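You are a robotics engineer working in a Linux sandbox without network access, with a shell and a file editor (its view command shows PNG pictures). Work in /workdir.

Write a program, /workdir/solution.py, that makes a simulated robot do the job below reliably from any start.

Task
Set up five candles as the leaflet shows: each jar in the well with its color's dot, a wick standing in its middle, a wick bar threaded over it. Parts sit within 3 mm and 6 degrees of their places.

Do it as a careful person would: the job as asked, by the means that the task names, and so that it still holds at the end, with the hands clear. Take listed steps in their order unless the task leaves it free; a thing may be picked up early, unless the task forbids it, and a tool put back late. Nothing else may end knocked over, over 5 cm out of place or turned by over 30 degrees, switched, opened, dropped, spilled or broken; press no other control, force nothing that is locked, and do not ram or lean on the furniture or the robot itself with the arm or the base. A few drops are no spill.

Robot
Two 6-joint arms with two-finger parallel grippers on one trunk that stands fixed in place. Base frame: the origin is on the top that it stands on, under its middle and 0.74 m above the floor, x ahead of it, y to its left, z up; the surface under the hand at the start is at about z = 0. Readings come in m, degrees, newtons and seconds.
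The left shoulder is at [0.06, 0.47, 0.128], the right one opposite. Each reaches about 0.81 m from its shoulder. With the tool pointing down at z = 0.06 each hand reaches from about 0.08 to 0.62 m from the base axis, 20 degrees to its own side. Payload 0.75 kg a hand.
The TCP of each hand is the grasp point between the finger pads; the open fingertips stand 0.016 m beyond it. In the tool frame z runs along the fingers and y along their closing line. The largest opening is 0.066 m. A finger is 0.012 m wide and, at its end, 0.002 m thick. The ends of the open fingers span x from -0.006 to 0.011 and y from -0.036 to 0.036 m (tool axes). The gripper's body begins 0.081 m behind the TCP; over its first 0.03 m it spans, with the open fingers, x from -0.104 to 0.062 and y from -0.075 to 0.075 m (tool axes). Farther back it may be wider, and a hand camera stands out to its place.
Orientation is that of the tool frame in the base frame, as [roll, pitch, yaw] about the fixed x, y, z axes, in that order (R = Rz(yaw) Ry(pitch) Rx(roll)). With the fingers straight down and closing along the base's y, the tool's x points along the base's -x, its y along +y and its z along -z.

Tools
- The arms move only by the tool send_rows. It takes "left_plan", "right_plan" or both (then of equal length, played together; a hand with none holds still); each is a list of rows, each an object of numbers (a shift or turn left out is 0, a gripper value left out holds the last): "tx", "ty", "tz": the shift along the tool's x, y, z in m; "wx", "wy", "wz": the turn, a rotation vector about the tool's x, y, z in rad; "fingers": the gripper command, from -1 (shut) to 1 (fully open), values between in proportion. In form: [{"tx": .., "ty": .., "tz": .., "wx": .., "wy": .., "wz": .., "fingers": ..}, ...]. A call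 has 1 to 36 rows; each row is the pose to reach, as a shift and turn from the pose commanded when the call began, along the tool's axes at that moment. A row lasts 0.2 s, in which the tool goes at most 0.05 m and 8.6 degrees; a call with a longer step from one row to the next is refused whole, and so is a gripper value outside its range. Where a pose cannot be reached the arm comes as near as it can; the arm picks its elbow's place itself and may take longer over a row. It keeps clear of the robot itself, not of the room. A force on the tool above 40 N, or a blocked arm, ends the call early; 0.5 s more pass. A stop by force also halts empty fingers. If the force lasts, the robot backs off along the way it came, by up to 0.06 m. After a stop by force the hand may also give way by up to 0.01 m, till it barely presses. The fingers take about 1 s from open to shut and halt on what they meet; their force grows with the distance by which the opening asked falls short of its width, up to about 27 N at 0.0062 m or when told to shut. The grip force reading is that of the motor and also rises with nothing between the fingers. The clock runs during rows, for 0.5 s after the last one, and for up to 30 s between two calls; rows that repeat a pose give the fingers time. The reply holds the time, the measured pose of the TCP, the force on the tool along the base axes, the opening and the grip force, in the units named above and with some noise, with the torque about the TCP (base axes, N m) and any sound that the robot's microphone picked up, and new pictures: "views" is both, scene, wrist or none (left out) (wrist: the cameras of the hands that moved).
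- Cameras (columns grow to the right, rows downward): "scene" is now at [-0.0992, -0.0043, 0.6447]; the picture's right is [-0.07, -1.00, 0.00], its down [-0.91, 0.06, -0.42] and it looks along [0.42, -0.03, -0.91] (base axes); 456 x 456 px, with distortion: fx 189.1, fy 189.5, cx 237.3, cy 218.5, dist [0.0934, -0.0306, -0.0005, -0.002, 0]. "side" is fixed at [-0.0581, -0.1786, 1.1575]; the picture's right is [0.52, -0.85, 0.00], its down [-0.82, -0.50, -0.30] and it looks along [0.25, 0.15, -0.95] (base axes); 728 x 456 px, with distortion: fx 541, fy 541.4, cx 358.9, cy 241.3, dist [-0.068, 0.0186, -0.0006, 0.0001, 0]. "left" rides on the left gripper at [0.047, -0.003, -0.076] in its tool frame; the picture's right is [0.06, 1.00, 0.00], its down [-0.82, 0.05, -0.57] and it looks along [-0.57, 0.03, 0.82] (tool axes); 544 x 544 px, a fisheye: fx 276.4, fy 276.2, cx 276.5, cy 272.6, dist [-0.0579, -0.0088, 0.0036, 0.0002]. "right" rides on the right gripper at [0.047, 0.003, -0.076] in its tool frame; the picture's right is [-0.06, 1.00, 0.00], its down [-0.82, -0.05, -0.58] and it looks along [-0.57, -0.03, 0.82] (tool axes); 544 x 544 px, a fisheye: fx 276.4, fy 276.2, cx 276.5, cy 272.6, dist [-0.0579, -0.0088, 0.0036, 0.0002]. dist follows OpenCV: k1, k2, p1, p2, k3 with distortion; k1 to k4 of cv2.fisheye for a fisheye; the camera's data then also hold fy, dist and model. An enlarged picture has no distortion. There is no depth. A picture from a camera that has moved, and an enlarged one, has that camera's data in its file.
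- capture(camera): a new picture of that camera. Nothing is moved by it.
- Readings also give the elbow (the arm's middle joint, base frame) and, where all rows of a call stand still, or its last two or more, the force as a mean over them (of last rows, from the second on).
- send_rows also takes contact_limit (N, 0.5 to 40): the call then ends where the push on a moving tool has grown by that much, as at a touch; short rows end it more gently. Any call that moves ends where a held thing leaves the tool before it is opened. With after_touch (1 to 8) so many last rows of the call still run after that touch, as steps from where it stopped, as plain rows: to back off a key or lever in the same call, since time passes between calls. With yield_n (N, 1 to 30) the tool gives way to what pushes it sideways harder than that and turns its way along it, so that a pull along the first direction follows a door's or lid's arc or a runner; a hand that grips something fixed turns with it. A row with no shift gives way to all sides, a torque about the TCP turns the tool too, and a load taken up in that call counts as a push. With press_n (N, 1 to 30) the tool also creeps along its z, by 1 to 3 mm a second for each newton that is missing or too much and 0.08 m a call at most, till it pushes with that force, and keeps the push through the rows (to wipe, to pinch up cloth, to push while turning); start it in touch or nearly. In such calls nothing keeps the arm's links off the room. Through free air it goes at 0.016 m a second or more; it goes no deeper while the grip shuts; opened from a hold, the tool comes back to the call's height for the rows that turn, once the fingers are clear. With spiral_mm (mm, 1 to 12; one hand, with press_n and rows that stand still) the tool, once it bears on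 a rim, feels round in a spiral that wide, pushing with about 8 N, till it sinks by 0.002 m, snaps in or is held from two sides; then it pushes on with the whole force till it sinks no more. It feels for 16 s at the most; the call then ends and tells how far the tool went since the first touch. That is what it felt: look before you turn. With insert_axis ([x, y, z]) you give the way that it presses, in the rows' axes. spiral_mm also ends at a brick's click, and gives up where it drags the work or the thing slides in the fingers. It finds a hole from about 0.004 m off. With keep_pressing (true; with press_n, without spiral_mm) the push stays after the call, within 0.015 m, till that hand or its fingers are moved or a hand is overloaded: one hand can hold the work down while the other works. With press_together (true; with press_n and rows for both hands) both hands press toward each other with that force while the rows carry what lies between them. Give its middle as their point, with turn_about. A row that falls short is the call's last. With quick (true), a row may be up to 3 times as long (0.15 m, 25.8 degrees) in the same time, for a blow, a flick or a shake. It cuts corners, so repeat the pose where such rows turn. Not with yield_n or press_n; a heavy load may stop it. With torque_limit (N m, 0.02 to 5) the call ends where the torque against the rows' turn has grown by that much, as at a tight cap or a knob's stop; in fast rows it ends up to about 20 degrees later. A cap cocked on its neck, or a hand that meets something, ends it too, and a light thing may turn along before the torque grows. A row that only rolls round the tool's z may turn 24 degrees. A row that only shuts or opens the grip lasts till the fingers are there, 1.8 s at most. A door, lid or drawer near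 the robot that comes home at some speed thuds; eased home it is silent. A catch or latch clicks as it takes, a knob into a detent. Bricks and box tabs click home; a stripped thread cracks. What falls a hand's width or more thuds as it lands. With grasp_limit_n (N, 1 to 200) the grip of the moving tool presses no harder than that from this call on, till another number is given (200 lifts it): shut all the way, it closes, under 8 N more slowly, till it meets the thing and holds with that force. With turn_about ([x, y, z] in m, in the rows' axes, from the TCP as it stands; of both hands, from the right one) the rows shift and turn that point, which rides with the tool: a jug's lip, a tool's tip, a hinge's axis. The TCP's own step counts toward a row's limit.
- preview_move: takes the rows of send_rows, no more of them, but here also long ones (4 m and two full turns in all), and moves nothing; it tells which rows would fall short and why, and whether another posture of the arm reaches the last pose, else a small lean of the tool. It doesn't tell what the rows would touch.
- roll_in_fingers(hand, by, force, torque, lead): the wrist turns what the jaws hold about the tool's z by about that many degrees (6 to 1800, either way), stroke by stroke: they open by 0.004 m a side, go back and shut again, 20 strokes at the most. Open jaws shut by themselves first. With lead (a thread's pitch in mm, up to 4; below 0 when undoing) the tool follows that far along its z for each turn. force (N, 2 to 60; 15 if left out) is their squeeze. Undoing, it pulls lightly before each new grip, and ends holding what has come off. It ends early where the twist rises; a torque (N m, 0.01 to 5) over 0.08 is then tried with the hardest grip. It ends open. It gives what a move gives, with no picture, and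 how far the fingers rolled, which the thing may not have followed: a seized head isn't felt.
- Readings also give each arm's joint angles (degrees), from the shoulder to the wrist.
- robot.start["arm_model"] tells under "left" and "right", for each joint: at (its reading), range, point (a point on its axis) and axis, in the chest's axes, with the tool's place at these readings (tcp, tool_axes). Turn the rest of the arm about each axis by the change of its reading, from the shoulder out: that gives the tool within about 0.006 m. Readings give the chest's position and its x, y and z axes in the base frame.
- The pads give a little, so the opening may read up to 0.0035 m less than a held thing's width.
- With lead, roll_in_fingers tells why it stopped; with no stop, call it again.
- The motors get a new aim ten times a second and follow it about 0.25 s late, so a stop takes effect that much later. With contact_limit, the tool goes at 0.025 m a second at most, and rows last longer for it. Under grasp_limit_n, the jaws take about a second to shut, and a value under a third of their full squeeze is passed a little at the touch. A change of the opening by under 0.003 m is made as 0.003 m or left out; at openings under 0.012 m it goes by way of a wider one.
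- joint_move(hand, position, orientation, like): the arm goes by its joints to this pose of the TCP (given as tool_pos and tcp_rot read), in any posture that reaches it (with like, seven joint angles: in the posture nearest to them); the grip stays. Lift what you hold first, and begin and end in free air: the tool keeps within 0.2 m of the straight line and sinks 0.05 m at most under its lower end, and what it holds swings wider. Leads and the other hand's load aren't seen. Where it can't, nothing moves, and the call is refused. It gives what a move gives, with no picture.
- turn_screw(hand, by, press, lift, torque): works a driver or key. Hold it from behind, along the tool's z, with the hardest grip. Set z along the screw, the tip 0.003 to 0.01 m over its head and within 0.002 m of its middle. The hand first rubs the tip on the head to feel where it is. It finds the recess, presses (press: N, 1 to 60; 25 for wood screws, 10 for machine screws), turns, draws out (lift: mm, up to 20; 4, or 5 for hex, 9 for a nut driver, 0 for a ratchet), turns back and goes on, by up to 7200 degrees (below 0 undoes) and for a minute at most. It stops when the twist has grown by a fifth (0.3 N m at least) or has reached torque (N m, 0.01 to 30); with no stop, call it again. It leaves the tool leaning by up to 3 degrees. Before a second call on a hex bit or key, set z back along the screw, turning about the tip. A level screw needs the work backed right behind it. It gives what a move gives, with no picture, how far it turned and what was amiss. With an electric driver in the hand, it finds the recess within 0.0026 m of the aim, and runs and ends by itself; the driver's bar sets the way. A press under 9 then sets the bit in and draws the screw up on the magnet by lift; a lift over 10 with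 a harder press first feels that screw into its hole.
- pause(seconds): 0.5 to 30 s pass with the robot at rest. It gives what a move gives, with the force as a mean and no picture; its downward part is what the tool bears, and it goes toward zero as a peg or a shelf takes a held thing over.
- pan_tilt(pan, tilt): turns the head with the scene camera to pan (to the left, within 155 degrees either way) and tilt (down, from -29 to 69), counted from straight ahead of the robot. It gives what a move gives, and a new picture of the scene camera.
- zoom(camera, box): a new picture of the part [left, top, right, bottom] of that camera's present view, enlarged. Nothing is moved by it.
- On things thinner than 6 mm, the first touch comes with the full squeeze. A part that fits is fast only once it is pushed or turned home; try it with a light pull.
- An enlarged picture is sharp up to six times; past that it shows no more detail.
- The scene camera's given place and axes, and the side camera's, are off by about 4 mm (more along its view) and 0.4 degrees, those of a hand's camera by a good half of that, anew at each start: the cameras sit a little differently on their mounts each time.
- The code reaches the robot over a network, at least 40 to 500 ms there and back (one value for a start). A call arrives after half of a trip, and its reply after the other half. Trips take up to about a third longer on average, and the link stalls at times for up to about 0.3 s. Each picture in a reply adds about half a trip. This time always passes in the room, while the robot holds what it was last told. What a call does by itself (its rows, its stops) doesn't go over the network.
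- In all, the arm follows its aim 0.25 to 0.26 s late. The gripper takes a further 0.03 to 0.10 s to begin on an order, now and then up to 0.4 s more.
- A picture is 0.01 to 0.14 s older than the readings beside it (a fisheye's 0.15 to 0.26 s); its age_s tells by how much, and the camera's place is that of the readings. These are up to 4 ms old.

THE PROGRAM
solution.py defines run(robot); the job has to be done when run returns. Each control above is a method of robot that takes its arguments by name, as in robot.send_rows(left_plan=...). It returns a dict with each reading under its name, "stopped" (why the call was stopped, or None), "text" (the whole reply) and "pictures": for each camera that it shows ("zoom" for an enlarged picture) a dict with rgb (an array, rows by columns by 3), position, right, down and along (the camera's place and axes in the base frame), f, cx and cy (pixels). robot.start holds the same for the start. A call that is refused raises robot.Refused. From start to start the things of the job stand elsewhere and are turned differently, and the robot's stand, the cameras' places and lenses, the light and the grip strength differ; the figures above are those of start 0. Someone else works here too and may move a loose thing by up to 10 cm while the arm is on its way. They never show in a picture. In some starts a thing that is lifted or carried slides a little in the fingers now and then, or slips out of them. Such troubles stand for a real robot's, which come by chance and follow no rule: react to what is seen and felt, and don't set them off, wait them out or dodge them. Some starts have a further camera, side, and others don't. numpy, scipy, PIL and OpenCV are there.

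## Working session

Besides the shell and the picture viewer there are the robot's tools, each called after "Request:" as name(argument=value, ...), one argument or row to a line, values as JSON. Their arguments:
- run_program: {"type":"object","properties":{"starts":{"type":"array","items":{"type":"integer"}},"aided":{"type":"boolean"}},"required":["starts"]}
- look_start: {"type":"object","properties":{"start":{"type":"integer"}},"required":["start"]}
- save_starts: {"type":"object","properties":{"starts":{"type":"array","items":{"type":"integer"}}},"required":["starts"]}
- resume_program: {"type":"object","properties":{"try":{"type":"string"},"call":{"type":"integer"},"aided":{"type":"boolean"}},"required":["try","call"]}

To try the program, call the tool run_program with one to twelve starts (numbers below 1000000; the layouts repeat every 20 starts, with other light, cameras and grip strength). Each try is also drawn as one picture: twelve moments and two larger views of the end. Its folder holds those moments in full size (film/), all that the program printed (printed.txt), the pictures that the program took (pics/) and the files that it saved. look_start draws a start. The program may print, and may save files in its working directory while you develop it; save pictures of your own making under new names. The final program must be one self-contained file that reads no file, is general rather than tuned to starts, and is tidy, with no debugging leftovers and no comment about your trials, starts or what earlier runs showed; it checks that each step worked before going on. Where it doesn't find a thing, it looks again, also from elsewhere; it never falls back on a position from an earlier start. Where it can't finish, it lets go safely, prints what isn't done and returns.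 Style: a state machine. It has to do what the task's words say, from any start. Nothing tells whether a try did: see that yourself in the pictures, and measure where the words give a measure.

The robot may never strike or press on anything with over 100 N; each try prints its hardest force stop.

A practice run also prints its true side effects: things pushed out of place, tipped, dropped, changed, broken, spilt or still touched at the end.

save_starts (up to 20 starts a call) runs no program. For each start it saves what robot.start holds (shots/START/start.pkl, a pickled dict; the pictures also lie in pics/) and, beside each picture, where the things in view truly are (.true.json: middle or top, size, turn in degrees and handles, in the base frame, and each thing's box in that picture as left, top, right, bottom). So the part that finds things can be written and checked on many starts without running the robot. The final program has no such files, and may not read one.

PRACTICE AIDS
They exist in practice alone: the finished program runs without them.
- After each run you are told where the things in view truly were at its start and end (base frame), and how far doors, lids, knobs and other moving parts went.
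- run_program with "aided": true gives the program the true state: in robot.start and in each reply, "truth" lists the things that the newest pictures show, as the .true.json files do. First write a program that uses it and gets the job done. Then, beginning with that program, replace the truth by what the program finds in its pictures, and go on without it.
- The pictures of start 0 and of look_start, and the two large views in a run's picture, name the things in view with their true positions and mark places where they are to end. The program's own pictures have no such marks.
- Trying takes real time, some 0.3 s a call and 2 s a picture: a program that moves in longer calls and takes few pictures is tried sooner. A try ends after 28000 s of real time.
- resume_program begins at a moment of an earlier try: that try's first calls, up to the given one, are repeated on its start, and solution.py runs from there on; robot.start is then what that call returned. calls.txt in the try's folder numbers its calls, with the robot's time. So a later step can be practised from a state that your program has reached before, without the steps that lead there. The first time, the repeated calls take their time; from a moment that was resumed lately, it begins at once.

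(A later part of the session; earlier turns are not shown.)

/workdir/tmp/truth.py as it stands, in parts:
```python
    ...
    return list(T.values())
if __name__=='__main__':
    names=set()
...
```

View /workdir/tmp/a.png

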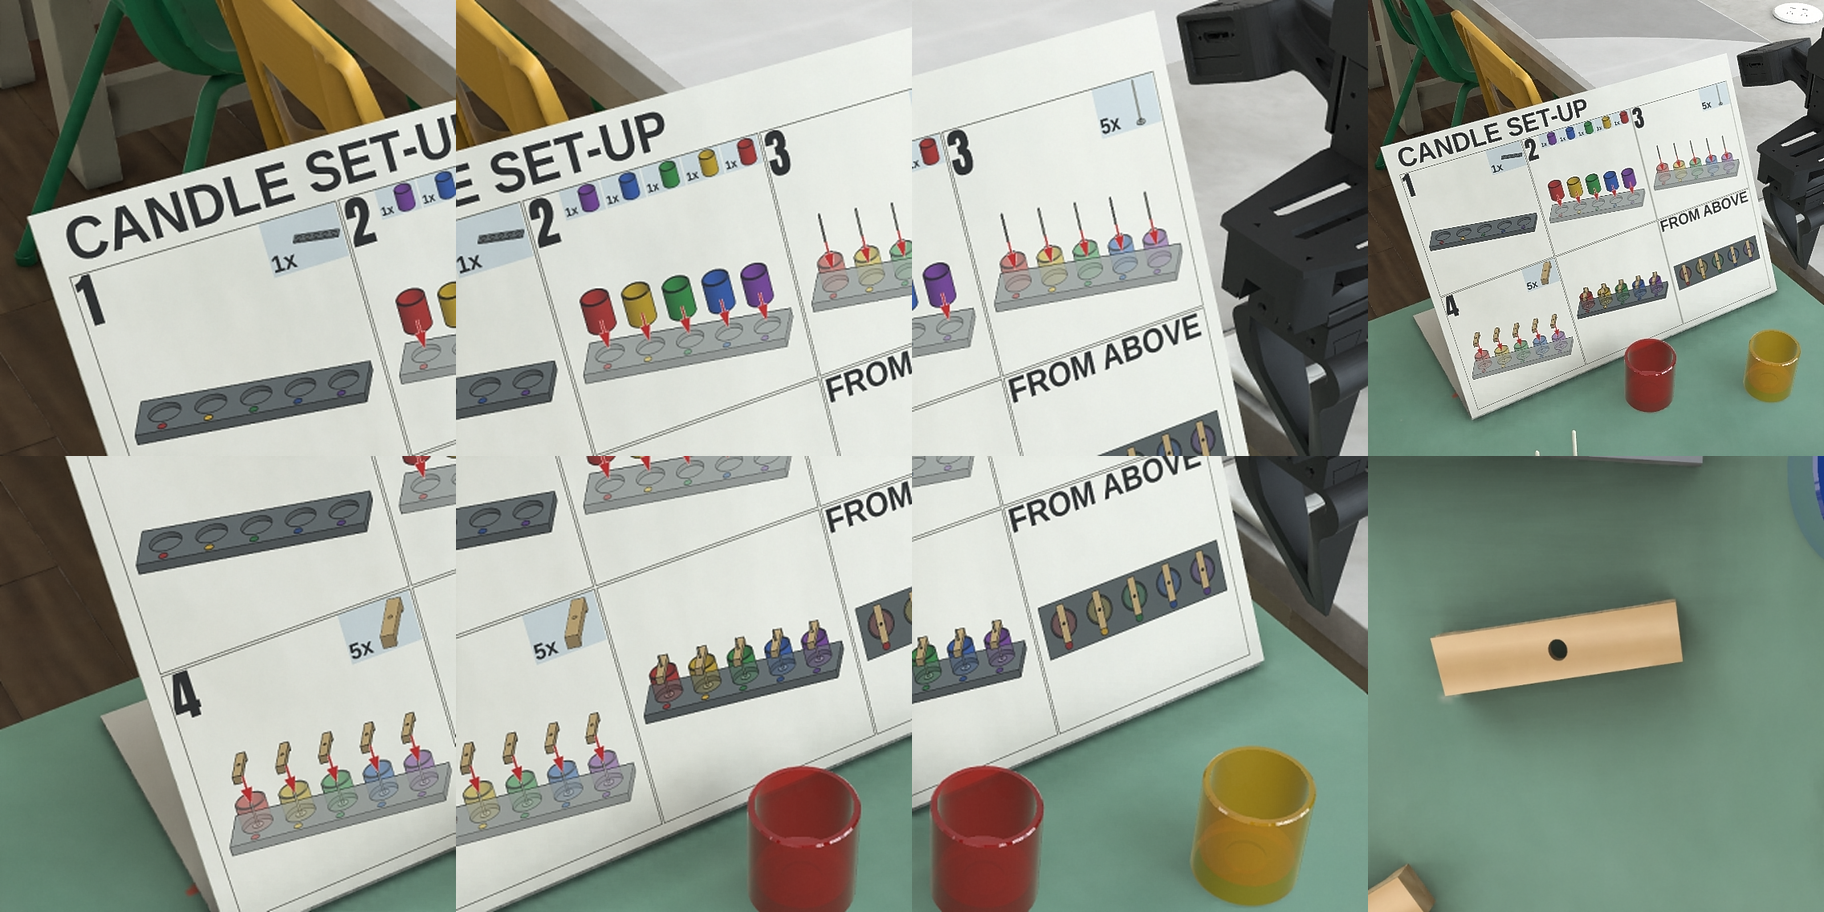

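```bash
cd /workdir; mkdir -p dev; cat > dev/base.py <<'E'
import numpy as np, cv2, pickle
from scipy.spatial.transform import Rotation as Rot
np.set_printoptions(precision=4,suppress=True,linewidth=200)
DOWN=np.diag([-1.,1.,-1.])
def Rz(d): return Rot.from_euler('z',d,degrees=True).as_matrix()
def Ry(d): return Rot.from_euler('y',d,degrees=True).as_matrix()
def Rx(d): return Rot.from_euler('x',d,degrees=True).as_matrix()
class Bot:
    def __init__(s,robot):
        s.robot=robot; s.r=robot.start; s.log=[]
        s.cmd={h:s.pose(h) for h in('left','right')}
    def pose(s,h):
        return np.array(s.r[h+'_tool_pos']),Rot.from_euler('xyz',s.r[h+'_tcp_rot'],degrees=True).as_matrix()
    def call(s,name,**k):
        r=getattr(s.robot,name)(**k)
        if 'left_tool_pos' in r: s.r=r
        s.log.append((name,{a:b for a,b in k.items()},{a:b for a,b in r.items() if a!='pictures'},{a:np.array(b[0]) for a,b in s.cmd.items()},{a:np.array(b[1]) for a,b in s.cmd.items()}))
        if r.get('stopped'): print('STOPPED',r['stopped'])
        return r
    def go(s,h,p,R=None,step=0.025,hold=0,fingers=None,**k):
        p0,R0=s.cmd[h]; R=R0 if R is None else R; p=np.array(p,float)
        d=R0.T@(p-p0); w=Rot.from_matrix(R0.T@R).as_rotvec()
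        n=int(max(1,np.ceil(np.linalg.norm(d)/step),np.ceil(np.linalg.norm(w)/0.12)))
        if n+hold>36:
            s.go(h,(p+p0)/2,R0@Rot.from_rotvec(w/2).as_matrix(),step); return s.go(h,p,R,step,hold,fingers,**k)
        rows=[dict(zip(('tx','ty','tz','wx','wy','wz'),map(float,np.r_[d,w]*min(1,i/n)))) for i in range(1,n+1+hold)]
        if fingers is not None: rows[0]['fingers']=fingers
        s.cmd[h]=(p,R)
        return s.call('send_rows',**{h+'_plan':rows},**k)
    def err(s,h):
        p,R=s.pose(h); return (p-s.cmd[h][0])*1000, np.degrees(Rot.from_matrix(R@s.cmd[h][1].T).as_rotvec())
    def save(s): pickle.dump(s.log,open('log.pkl','wb'))
def project(p,P):
    d=np.atleast_2d(P)-p['position']; c=np.c_[d@p['right'],d@p['down'],d@p['along']]
    m=p.get('model'); fy=p.get('fy',p['f'])
    if m=='fisheye':
        r=np.hypot(c[:,0],c[:,1]); th=np.arctan2(r,c[:,2]); k=p['dist']
        td=th*(1+k[0]*th**2+k[1]*th**4+k[2]*th**6+k[3]*th**8); x=c[:,:2]*(td/np.maximum(r,1e-9))[:,None]
    else:
        x=c[:,:2]/c[:,2:]
        if m=='radial':
            k1,k2,p1,p2,k3=p['dist']; r2=(x**2).sum(1); a,b=x.T
            g=1+k1*r2+k2*r2**2+k3*r2**3
            x=np.c_[a*g+2*p1*a*b+p2*(r2+2*a*a),b*g+p1*(r2+2*b*b)+2*p2*a*b]
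    return x*[p['f'],fy]+[p['cx'],p['cy']]
def zoom_at(b,cam,P,half):
    p=b.call('capture',camera=cam)['pictures'][cam]; c=project(p,P)[0]; n=p['rgb'].shape[0]
    c=np.clip(c,half,n-half)
    return b.call('zoom',camera=cam,box=[int(c[0]-half),int(c[1]-half),int(c[0]+half),int(c[1]+half)])['pictures']['zoom']
E
cat dev/base.py > solution.py; cat >> solution.py <<'E'
def run(robot):
    b=Bot(robot)
    # right: wick holder from above, obliquely
    b.go('right',[0.30,-0.40,0.25]); b.go('right',[0.32,-0.2,0.17],hold=2); print(b.err('right'))
    zoom_at(b,'right',[0.323,-0.216,0.04],70)
    b.go('right',[0.32,-0.30,0.13],Rz(90)@Ry(-25)@DOWN,hold=2); print(b.err('right'))
    zoom_at(b,'right',[0.326,-0.256,0.04],110)
    b.go('right',[0.25,-0.2,0.16],DOWN); b.go('right',[0.22,-0.13,0.07],DOWN,hold=2); print(b.err('right'))
    zoom_at(b,'right',[0.204,-0.13,0.015],110)
    b.go('right',[0.25,-0.2,0.2],DOWN)
    # left: jar from above
    b.go('left',[0.30,0.213,0.11],hold=2); print(b.err('left'))
    zoom_at(b,'left',[0.253,0.213,0.03],100)
    b.go('left',[0.30,0.213,0.15]); b.go('left',[0.29,0.117,0.15]); b.go('left',[0.31,0.117,0.05],hold=2); print(b.err('left'))
    zoom_at(b,'left',[0.304,0.117,0.01],100)
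    b.go('left',[0.31,0.117,0.15])
    b.go('left',[0.31,0.08,0.15],Ry(-50)@DOWN);b.go('left',[0.32,0.06,0.075],hold=2); print(b.err('left'))
    zoom_at(b,'left',[0.403,0.029,0.01],70)
    zoom_at(b,'scene',[0.304,0.117,0.01],35)
    b.go('left',[0.31,0.2,0.2],DOWN)
    zoom_at(b,'scene',[0.304,0.117,0.01],35)
    # friction test
    P=np.array([0.22,-0.1,0.13]); b.go('right',P,DOWN)
    for i in range(5):
        print('idle',b.r['t'],b.err('right')); b.call('pause',seconds=0.5)
    for ax in range(3):
        for d in [1,2,3,4,6,8,6,4,3,2,1,0,-1,-2,-4,0]:
            q=P.copy(); q[ax]+=d/1000; b.go('right',q,hold=1); print(ax,d,(b.pose('right')[0]-P)*1000,b.err('right')[1],b.r['right_force'])
    b.save()
E
```

```text
(no output)
```

Request:
run_program(
  starts=[0],
)

```text
start 0: the program ran to its end; ended at 85 s after 84 calls; force stops 0; side effects: none; picture: runs/004_start0/film.png
truly, at the start (base frame, m): red candle jar middle [0.394, -0.389, 0.031], turned 82.0 degrees; waxed wick middle [0.314, -0.097, 0.051], turned -86.0 degrees; wick bar middle [0.412, -0.128, 0.008], turned -133.0 degrees; yellow candle jar middle [0.334, -0.512, 0.031], turned 169.0 degrees; waxed wick middle [0.317, -0.137, 0.051], turned -86.0 degrees; wick bar middle [0.022, 0.228, 0.008], turned 32.0 degrees; green candle jar middle [0.16, 0.364, 0.031], turned -16.0 degrees; waxed wick middle [0.32, -0.177, 0.051], turned -86.0 degrees; wick bar middle [0.304, 0.117, 0.008], turned 100.0 degrees; blue candle jar middle [0.253, 0.213, 0.031], turned -61.0 degrees; waxed wick middle [0.323, -0.216, 0.051], turned -86.0 degrees; wick bar middle [0.379, 0.242, 0.008], turned 27.0 degrees; purple candle jar middle [0.437, 0.342, 0.031], turned 29.0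 degrees; waxed wick middle [0.326, -0.256, 0.051], turned -86.0 degrees; wick bar middle [0.403, 0.029, 0.008], turned -59.0 degrees; leaflet middle [0.553, -0.418, 0.133], turned -92.0 degrees
truly, at the end (base frame, m): red candle jar middle [0.394, -0.389, 0.031], turned 82.0 degrees; waxed wick middle [0.314, -0.097, 0.051], turned -86.0 degrees; wick bar middle [0.412, -0.128, 0.008], turned -133.0 degrees; yellow candle jar middle [0.334, -0.512, 0.031], turned 169.0 degrees; waxed wick middle [0.317, -0.137, 0.051], turned -86.0 degrees; wick bar middle [0.022, 0.228, 0.008], turned 32.0 degrees; green candle jar middle [0.16, 0.364, 0.031], turned -16.0 degrees; waxed wick middle [0.32, -0.177, 0.051], turned -86.0 degrees; wick bar middle [0.304, 0.117, 0.008], turned 100.0 degrees; blue candle jar middle [0.289, 0.256, 0.031], turned -61.0 degrees; waxed wick middle [0.323, -0.216, 0.051], turned -86.0 degrees; wick bar middle [0.379, 0.242, 0.008], turned 27.0 degrees; purple candle jar middle [0.437, 0.342, 0.031], turned 29.0 degrees; waxed wick middle [0.326, -0.256, 0.051], turned -86.0 degrees; wick bar middle [0.403, 0.029, 0.008], turned -59.0 degrees; pouring slate middle [0.204, -0.05, 0.009], turned -90.0 degrees

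0 2 [ 4.3 -1.8 -1.9] [-0.5995 -0.6005  0.0969] [0.6, -0.8, 1.2]
0 1 [ 3.9 -1.6 -2.1] [-0.5995 -0.6005  0.0969] [0.9, 0.6, 3.9]
0 0 [ 2.8 -1.2 -1.9] [-0.5995 -0.6005  0.0969] [1.0, 0.4, 3.5]
0 -1 [ 2.2 -1.  -2.2] [-0.5995 -0.6005  0.0969] [2.7, 2.4, 3.4]
0 -2 [ 0.8 -1.  -2.7] [-0.6995 -0.6006  0.0963] [3.4, 5.8, 3.5]
0 -4 [-1.2 -1.1 -4.4] [-0.7996 -0.5007  0.0965] [2.3, 3.9, 3.9]
0 0 [ 0.3 -1.8 -4.5] [-0.8    -0.5    -0.0035] [-2.3, -4.5, -0.8]
1 1 [ 0.5 -1.7 -4.4] [-0.8    -0.5    -0.0035] [-3.3, -7.0, -1.5]
1 2 [ 0.8 -1.2 -3.8] [-0.7    -0.6    -0.0037] [-4.5, -10.3, -2.3]
1 3 [ 1.3 -0.5 -3.2] [-0.6    -0.6    -0.0031] [-5.0, -10.2, -3.1]
1 4 [ 1.8  0.8 -2.1] [-0.6    -0.6    -0.0031] [-4.8, -11.5, -3.4]
1 6 [ 1.4  2.  -2.8] [-0.5995 -0.6005  0.0969] [-4.3, -11.9, -2.9]
1 8 [ 1.5  4.2 -2.9] [-0.5995 -0.6005  0.0969] [-4.2, -10.8, -3.1]
1 6 [ 1.6  4.4 -2.8] [-0.4995 -0.6004  0.0974] [-2.4, -5.2, -0.4]
1 4 [ 1.5  4.3 -2.9] [-0.5995 -0.6005  0.0969] [1.0, 2.9, 3.6]
1 3 [ 1.1  3.3 -3.7] [-0.7996 -0.5007  0.0965] [2.7, 6.8, 3.5]
1 2 [ 1.   2.  -5.1] [-0.8996 -0.5008  0.0961] [2.1, 7.1, 2.6]
1 1 [ 0.9  1.4 -6.2] [-1.0996 -0.4009  0.0962] [2.9, 7.5, 2.5]
1 0 [ 0.7  0.3 -7. ] [-1.2997 -0.3011  0.0966] [3.9, 8.4, 2.2]
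1 -1 [ 0.7  0.2 -7.1] [-1.2997 -0.3011  0.0966] [3.1, 9.0, 2.6]
1 -2 [ 1.1 -1.5 -9.1] [-1.4    -0.3    -0.0037] [5.0, 9.8, 2.4]
1 -4 [  0.8  -3.7 -11.7] [-1.8    -0.1    -0.0016] [4.8, 12.4, 0.9]
1 0 [  0.8  -3.7 -11.5] [-1.7    -0.1    -0.0015] [-1.8, -4.1, -4.8]
2 1 [  0.9  -3.5 -11.2] [-1.7   -0.2   -0.003] [-1.4, -1.1, -4.0]
2 2 [  0.5  -4.1 -10.9] [-1.8    -0.1    -0.0016] [-1.2, -3.0, -5.1]
2 3 [ 0.8 -3.4 -9.3] [-1.8    -0.1    -0.0016] [-1.4, -3.9, -5.6]
2 4 [ 0.6 -3.3 -8. ] [-1.9    -0.1    -0.0017] [-1.8, -4.5, -6.4]
2 6 [ 0.4 -3.7 -7.5] [-2. -0.  0.] [-1.1, -1.8, -6.4]
2 8 [ 0.6 -3.6 -5.4] [-2.1  0.  -0. ] [-0.5, -3.0, -6.4]
2 6 [ 0.6 -3.4 -5. ] [-2. -0.  0.] [0.7, 1.0, -3.2]
2 4 [ 1.2 -2.6 -5.1] [-1.6999 -0.1015  0.0985] [1.4, 2.0, -0.8]
2 3 [ 1.4 -1.9 -4.8] [-1.5998 -0.2014  0.0972] [3.0, 4.5, 0.3]
2 2 [ 1.5 -1.3 -4.8] [-1.3997 -0.3012  0.0963] [3.1, 6.4, 1.0]
2 1 [ 1.8 -0.2 -4.9] [-1.0996 -0.4009  0.0962] [2.4, 5.7, 1.9]
2 0 [ 2.   0.2 -5.1] [-0.8996 -0.5008  0.0961] [3.3, 6.8, 2.5]
2 -1 [ 1.9 -0.2 -5.8] [-0.9996 -0.5009  0.0956] [3.6, 7.0, 2.9]
2 -2 [ 1.8 -0.5 -6.5] [-0.9996 -0.5009  0.0956] [2.8, 4.8, 2.7]
2 -4 [ 1.6 -0.6 -8.3] [-0.8996 -0.5008  0.0961] [3.5, 7.1, 3.8]
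2 0 [ 1.2 -2.1 -8.3] [-1.2997 -0.3011  0.0966] [-1.9, -2.3, -3.8]
```

```bash
cd /workdir; head -32 runs/004_start0/printed.txt; ls runs/004_start0; cat > tmp/mont.py <<'E'
import cv2,sys,numpy as np
def mont(files,out,cols=4,size=None,label=True):
    ims=[cv2.imread(x) if isinstance(x,str) else x for x in files]
    H=size or max(i.shape[0] for i in ims)
    res=[]
    for f,i in zip(files,ims):
        s=H/max(i.shape[:2]); i=cv2.resize(i,None,fx=s,fy=s,interpolation=cv2.INTER_AREA if s<1 else cv2.INTER_CUBIC)
        c=np.zeros((H,H,3),np.uint8); c[:i.shape[0],:i.shape[1]]=i[:H,:H]
        if label and isinstance(f,str): cv2.putText(c,f.split('/')[-1][:-4],(3,14),0,0.5,(0,0,255),1)
        res.append(c)
    while len(res)%cols: res.append(np.zeros_like(res[0]))
    cv2.imwrite(out,np.vstack([np.hstack(res[i:i+cols]) for i in range(0,len(res),cols)]))
if __name__=='__main__':
    mont(sys.argv[4:],sys.argv[1],int(sys.argv[2]),int(sys.argv[3]))
E
python3 tmp/mont.py tmp/a.png 4 500 runs/004_start0/pics/*zoom.png
```

```text
(array([-2.8, -3.9, -3.1]), array([-0.7003, -0.1988,  0.0061]))
(array([ 2.7, -1.1, -1.6]), array([-0.3998, -0.1819,  0.0161]))
(array([ 1.3, -4.4, -2.8]), array([-1.0995, -0.6009,  0.0942]))
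(array([-1.5, -1.5, -3.4]), array([0.5013, 0.4987, 0.0943]))
(array([-1. , -2.9,  5.9]), array([-0.6007, -0.3989,  0.2021]))
(array([-1.4,  0.8,  3.2]), array([ 0.1928, -0.0002,  0.1298]))
idle 33.0 (array([ 0.3, -5.4, -1.5]), array([-0.8996, -0.4008,  0.0969]))
idle 34.1 (array([ 0.9, -3.8, -1.4]), array([-0.7996, -0.5007,  0.0965]))
idle 35.1 (array([ 0.9, -3.5, -1.3]), array([-0.7996, -0.5007,  0.0965]))
idle 36.2 (array([ 1. , -2.9, -1.5]), array([-0.7996, -0.5007,  0.0965]))
idle 37.2 (array([ 1.1, -2.7, -1.4]), array([-0.6991, -0.5012,  0.1969]))
0 1 [ 1.  -2.6 -1.1] [-0.6989 -0.6012  0.1963] [-2.8, -6.8, -0.1]
0 2 [ 1.9 -2.7 -1.1] [-0.6995 -0.6006  0.0963] [-4.5, -8.0, -0.8]
0 3 [ 2.6 -2.6 -1.3] [-0.7    -0.6    -0.0037] [-4.3, -8.3, 0.2]
0 4 [ 3.3 -3.  -1.4] [-0.7    -0.6    -0.0037] [-3.6, -7.5, -0.1]
0 6 [ 5.3 -3.5 -1.8] [-0.7    -0.5    -0.0031] [-4.5, -8.5, -0.8]
0 8 [ 7. -4. -2.] [-0.7    -0.5    -0.0031] [-3.9, -8.3, -0.3]
0 6 [ 7.1 -3.8 -1.9] [-0.7    -0.6    -0.0037] [-3.8, -9.9, -2.3]
0 4 [ 6.1 -2.7 -1.9] [-0.5995 -0.6005  0.0969] [0.0, -2.8, 0.8]
0 3 [ 5.  -2.4 -1.9] [-0.5995 -0.6005  0.0969] [-1.6, -5.4, -0.9]
0 2 [ 4.3 -1.8 -1.9] [-0.5995 -0.6005  0.0969] [0.6, -0.8, 1.2]
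0 1 [ 3.9 -1.6 -2.1] [-0.5995 -0.6005  0.0969] [0.9, 0.6, 3.9]
0 0 [ 2.8 -1.2 -1.9] [-0.5995 -0.6005  0.0969] [1.0, 0.4, 3.5]
0 -1 [ 2.2 -1.  -2.2] [-0.5995 -0.6005  0.0969] [2.7, 2.4, 3.4]
0 -2 [ 0.8 -1.  -2.7] [-0.6995 -0.6006  0.0963] [3.4, 5.8, 3.5]
0 -4 [-1.2 -1.1 -4.4] [-0.7996 -0.5007  0.0965] [2.3, 3.9, 3.9]
0 0 [ 0.3 -1.8 -4.5] [-0.8    -0.5    -0.0035] [-2.3, -4.5, -0.8]
1 1 [ 0.5 -1.7 -4.4] [-0.8    -0.5    -0.0035] [-3.3, -7.0, -1.5]
1 2 [ 0.8 -1.2 -3.8] [-0.7    -0.6    -0.0037] [-4.5, -10.3, -2.3]
1 3 [ 1.3 -0.5 -3.2] [-0.6    -0.6    -0.0031] [-5.0, -10.2, -3.1]
1 4 [ 1.8  0.8 -2.1] [-0.6    -0.6    -0.0031] [-4.8, -11.5, -3.4]
1 6 [ 1.4  2.  -2.8] [-0.5995 -0.6005  0.0969] [-4.3, -11.9, -2.9]
calls.txt
film
film.png
log.pkl
pics
printed.txt
solution.py
```

View /workdir/tmp/a.png

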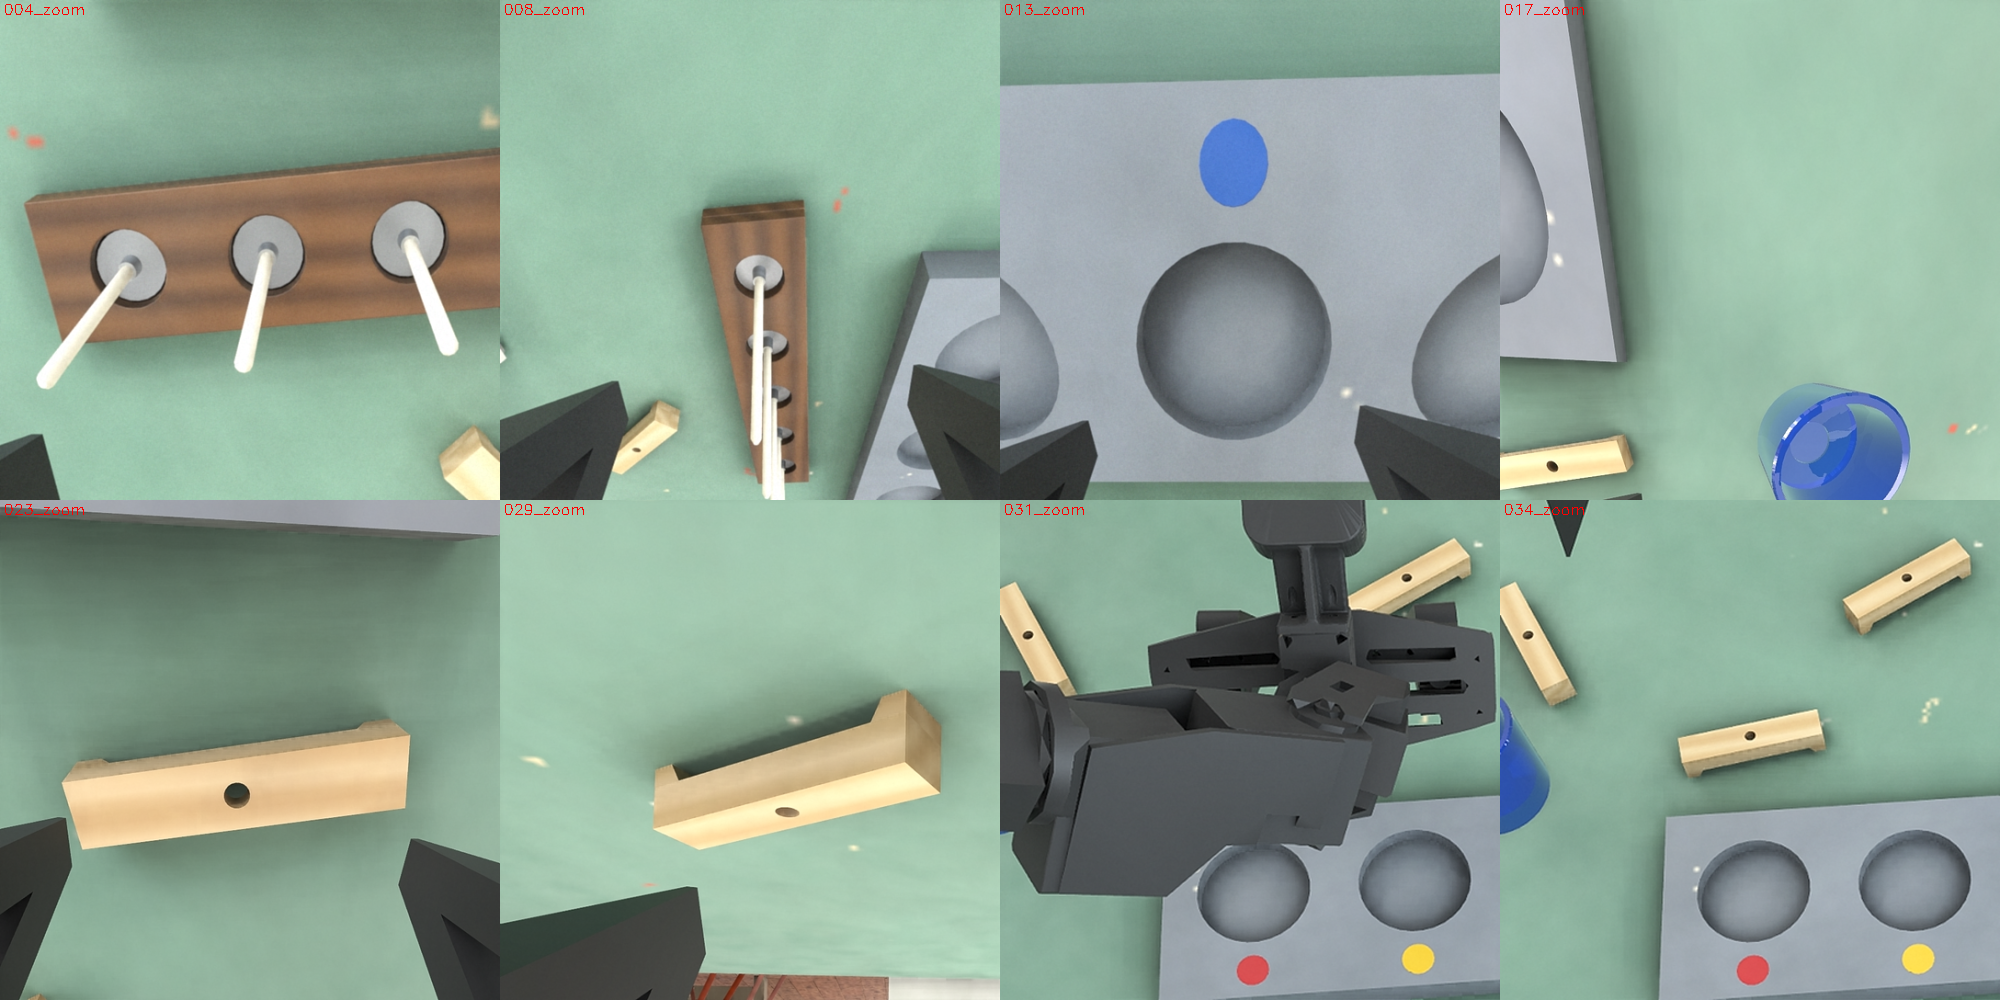

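```bash
cd /workdir; python3 tmp/mont.py tmp/a.png 2 1000 runs/004_start0/pics/013_zoom.png runs/004_start0/pics/029_zoom.png runs/004_start0/pics/017_zoom.png runs/004_start0/pics/004_zoom.png; cat runs/004_start0/pics/0{04,13,17,23,29,34}_zoom.json
```

```text
{"position": [0.2704, -0.2001, 0.2423], "right": [0.0595, 0.9981, -0.0164], "down": [0.8215, -0.0397, 0.5689], "along": [0.5671, -0.0472, -0.8223], "f": 841.6, "cx": 325.5, "cy": 622.1, "age_s": 0.195}{"position": [0.1734, -0.1304, 0.1417], "right": [0.0563, 0.9982, -0.0193], "down": [0.8119, -0.0346, 0.5828], "along": [0.5811, -0.0485, -0.8125], "f": 442.8, "cx": 243.0, "cy": 536.2, "age_s": 0.194}{"position": [0.2541, 0.2074, 0.1816], "right": [-0.0579, 0.9982, 0.0165], "down": [0.8268, 0.0387, 0.5611], "along": [0.5595, 0.0461, -0.8276], "f": 331.5, "cx": 255.4, "cy": 620.4, "age_s": 0.238}{"position": [0.2632, 0.1113, 0.1304], "right": [-0.0604, 0.9981, -0.002], "down": [0.8176, 0.0507, 0.5735], "along": [0.5726, 0.033, -0.8192], "f": 576.4, "cx": 248.2, "cy": 491.3, "age_s": 0.228}{"position": [0.2315, 0.0577, 0.0896], "right": [-0.0423, 0.9981, -0.044], "down": [0.0866, 0.0475, 0.9951], "along": [0.9953, 0.0383, -0.0885], "f": 788.5, "cx": 456.1, "cy": 620.4, "age_s": 0.226}{"position": [-0.0992, -0.0043, 0.6447], "right": [-0.0705, -0.9975, 0.0], "down": [-0.9055, 0.064, -0.4194], "along": [0.4184, -0.0296, -0.9078], "f": 1243.9, "cx": 482.6, "cy": 380.7, "age_s": 0.045}
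```

View /workdir/tmp/a.png

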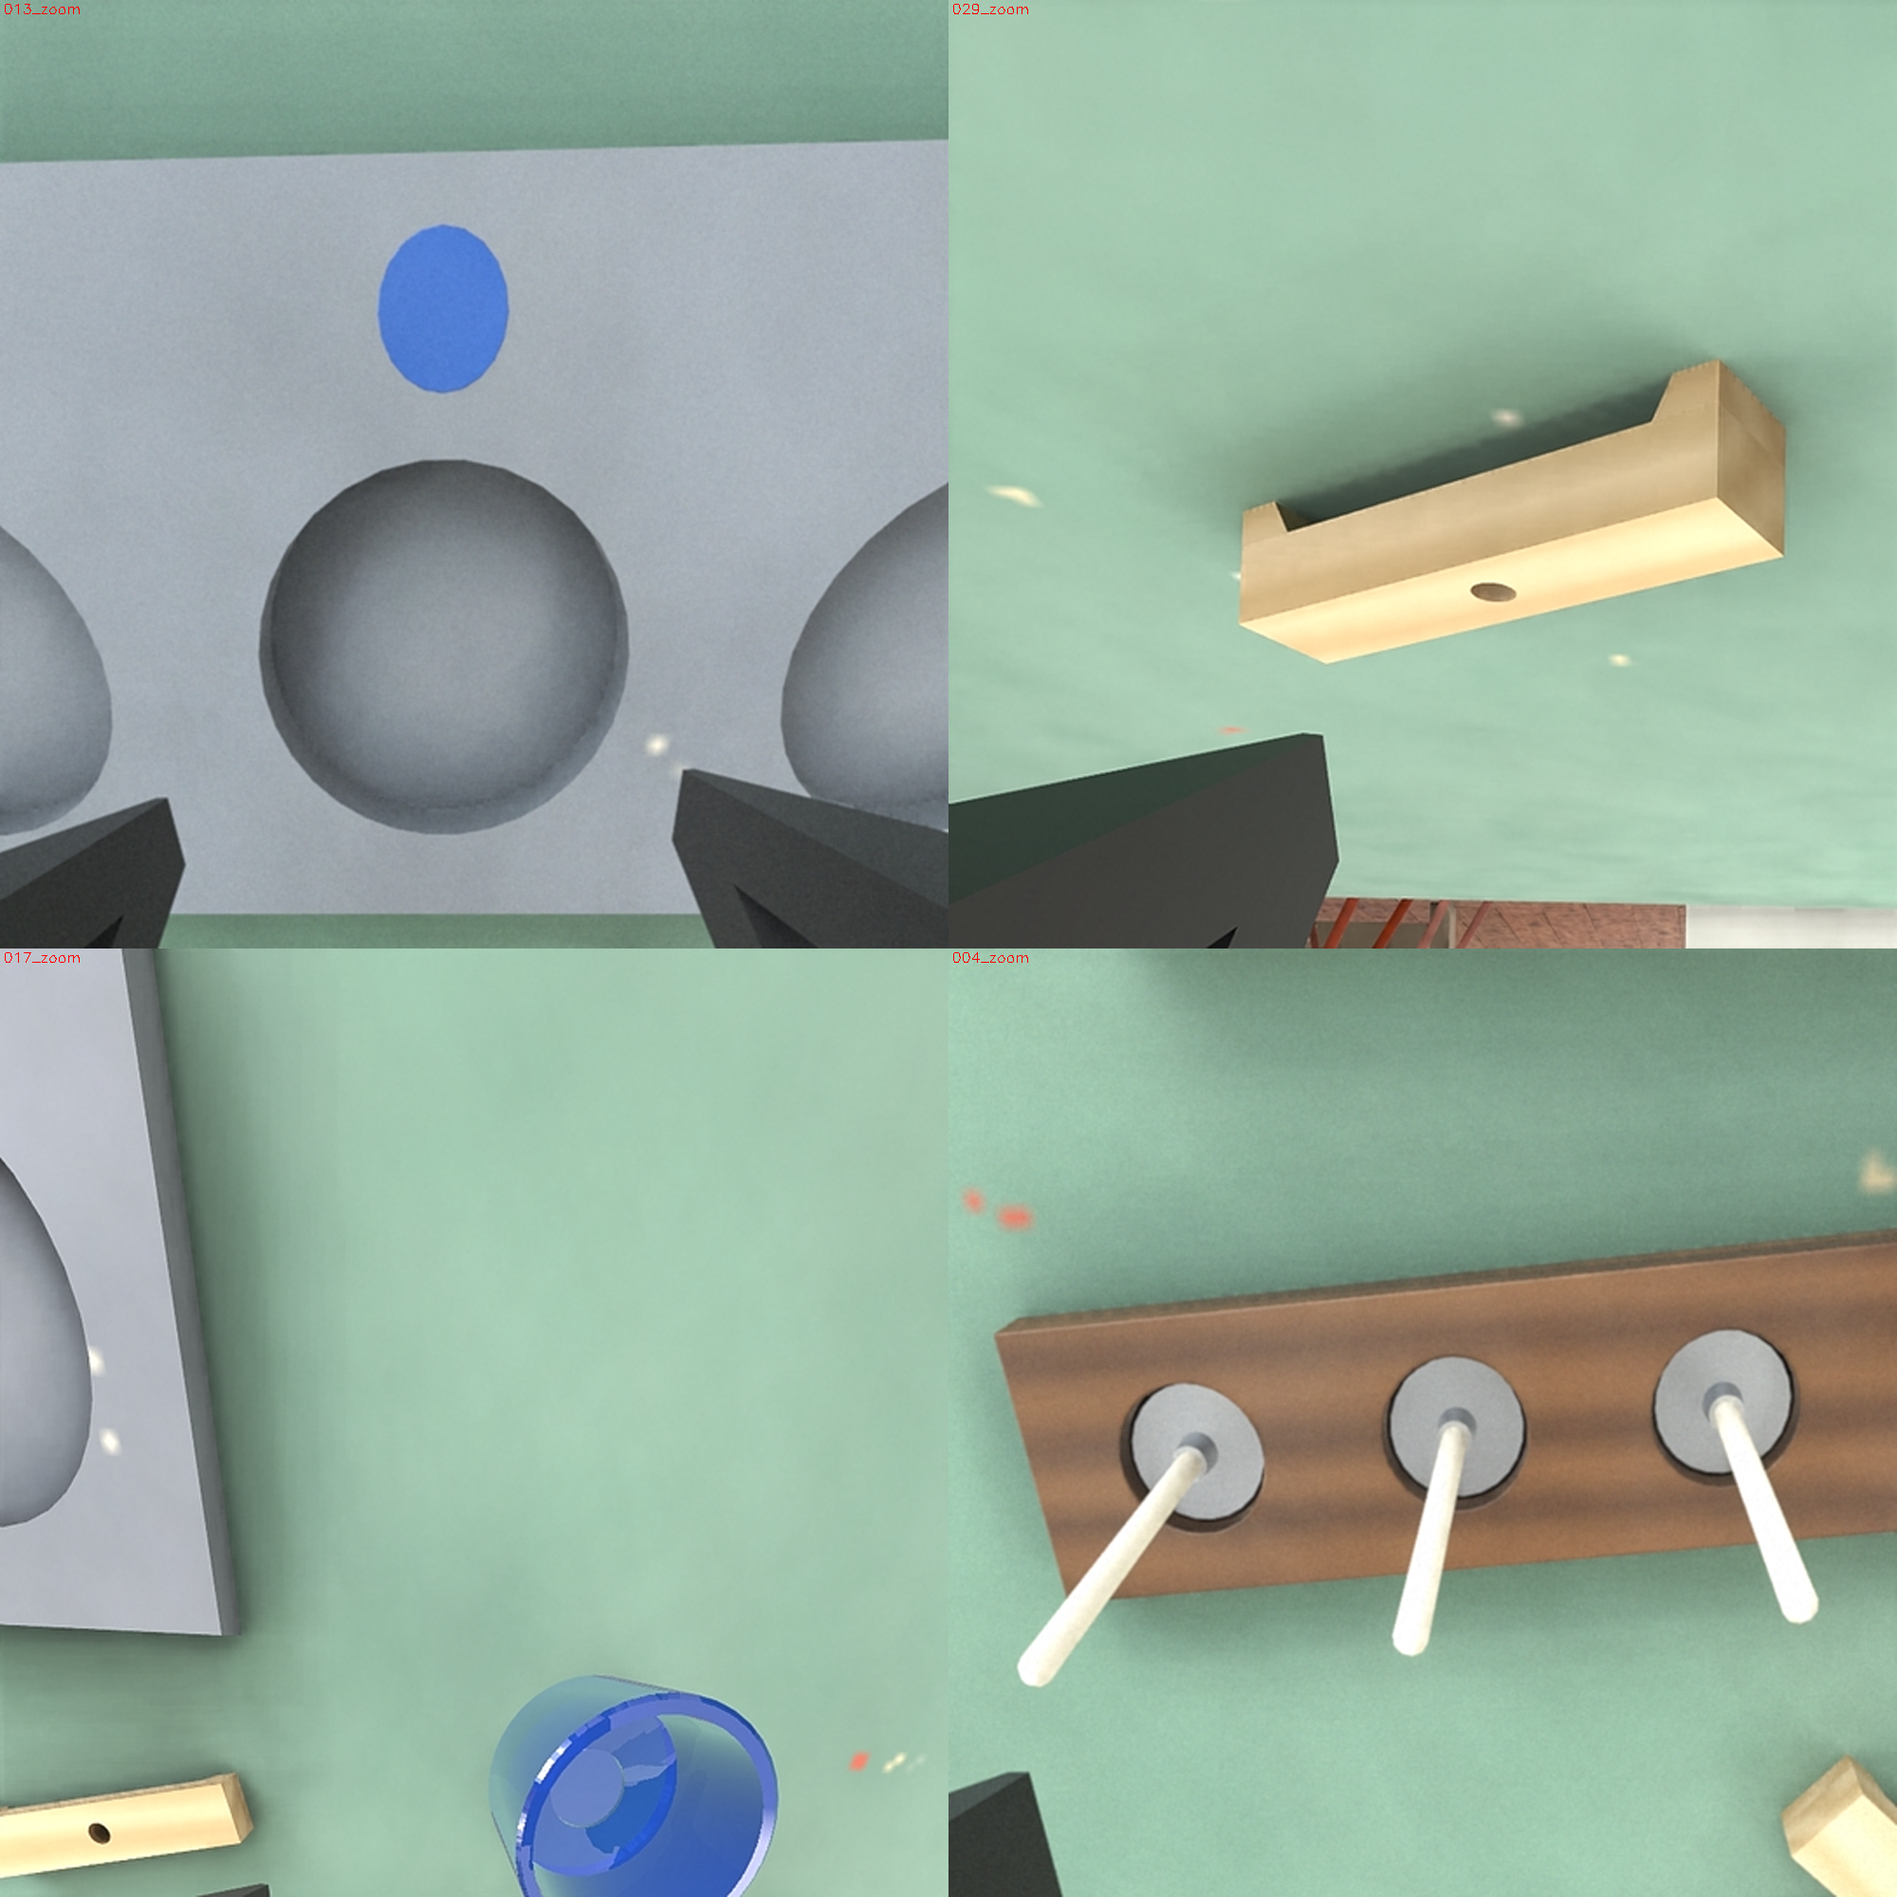

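```bash
cd /workdir; cat > tmp/util.py <<'E'
import json,cv2,numpy as np,sys,pickle
sys.path.insert(0,'/workdir/dev'); sys.path.insert(0,'/workdir/tmp')
from base import *
from mont import mont
def load(f):
    f=f[:-4] if f.endswith('.png') else f
    p=json.load(open(f+'.json'))
    for k in('position','right','down','along','dist'):
        if k in p: p[k]=np.array(p[k])
    p['rgb']=cv2.imread(f+'.png')[:,:,::-1].copy(); return p
def rect(p,c,z,half,res):
    n=int(2*half/res); u=(np.arange(n)-n/2+.5)*res
    X,Y=np.meshgrid(c[0]-u,c[1]-u,indexing='ij')
    q=project(p,np.c_[X.ravel(),Y.ravel(),np.full(X.size,z)]).astype(np.float32).reshape(n,n,2)
    return cv2.remap(p['rgb'],q[...,0],q[...,1],cv2.INTER_CUBIC)
def plane(p,uv,z):
    uv=np.atleast_2d(uv); d=((uv[:,:1]-p['cx'])/p['f'])*p['right']+((uv[:,1:]-p['cy'])/p['f'])*p['down']+p['along']
    return p['position']+d*((z-p['position'][2])/d[:,2])[:,None]
E
cat > tmp/m1.py <<'E'
from util import *
p=load('/workdir/runs/004_start0/pics/034_zoom')
im=rect(p,(0.25,0.07),0.018,0.12,0.00025)
cv2.imwrite('/workdir/tmp/a.png',im[:,:,::-1])
p=load('/workdir/runs/004_start0/pics/013_zoom')
s=544/966
for name,uv in dict(dotL=(385,314),dotR=(518,314),dotT=(451,229),dotB=(451,401),wT=(452,467),wB=(452,850),wL=(264,660),wR=(641,660),e1=(451,153),e2=(451,931),n1=(114,725),n2=(796,725)).items():
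    print(name,plane(p,np.array(uv)*s,0.018)*1000)
p=load('/workdir/runs/004_start0/pics/023_zoom')
s=544/500
for name,uv in dict(a=(63,282),b=(410,236),c=(405,308),d=(82,349),hl=(224,295),hr=(250,295)).items():
    print(name,plane(p,np.array(uv)*s,0.016)*1000)
E
cd tmp; python3 m1.py
```

```text
dotL [[ 165.5833 -138.0526   18.    ]]
dotR [[ 166.518  -121.8126   18.    ]]
dotT [[ 158.3428 -129.6598   18.    ]]
dotB [[ 174.757 -130.349   18.   ]]
wT [[ 182.0103 -130.5194   18.    ]]
wB [[ 239.8062 -132.9033   18.    ]]
wL [[ 205.6782 -160.3664   18.    ]]
wR [[ 208.6181 -102.8522   18.    ]]
e1 [[ 152.0388 -129.3951   18.    ]]
e2 [[ 257.094  -133.8064   18.    ]]
n1 [[ 214.5652 -186.5345   18.    ]]
n2 [[219.9717 -77.3834  18.    ]]
a [[300.8423  77.7013  16.    ]]
b [[287.0079 149.8615  16.    ]]
c [[302.0118 152.6473  16.    ]]
d [[316.2333  80.2765  16.    ]]
hl [[301.5525 112.4855  16.    ]]
hr [[301.2057 118.1528  16.    ]]
```

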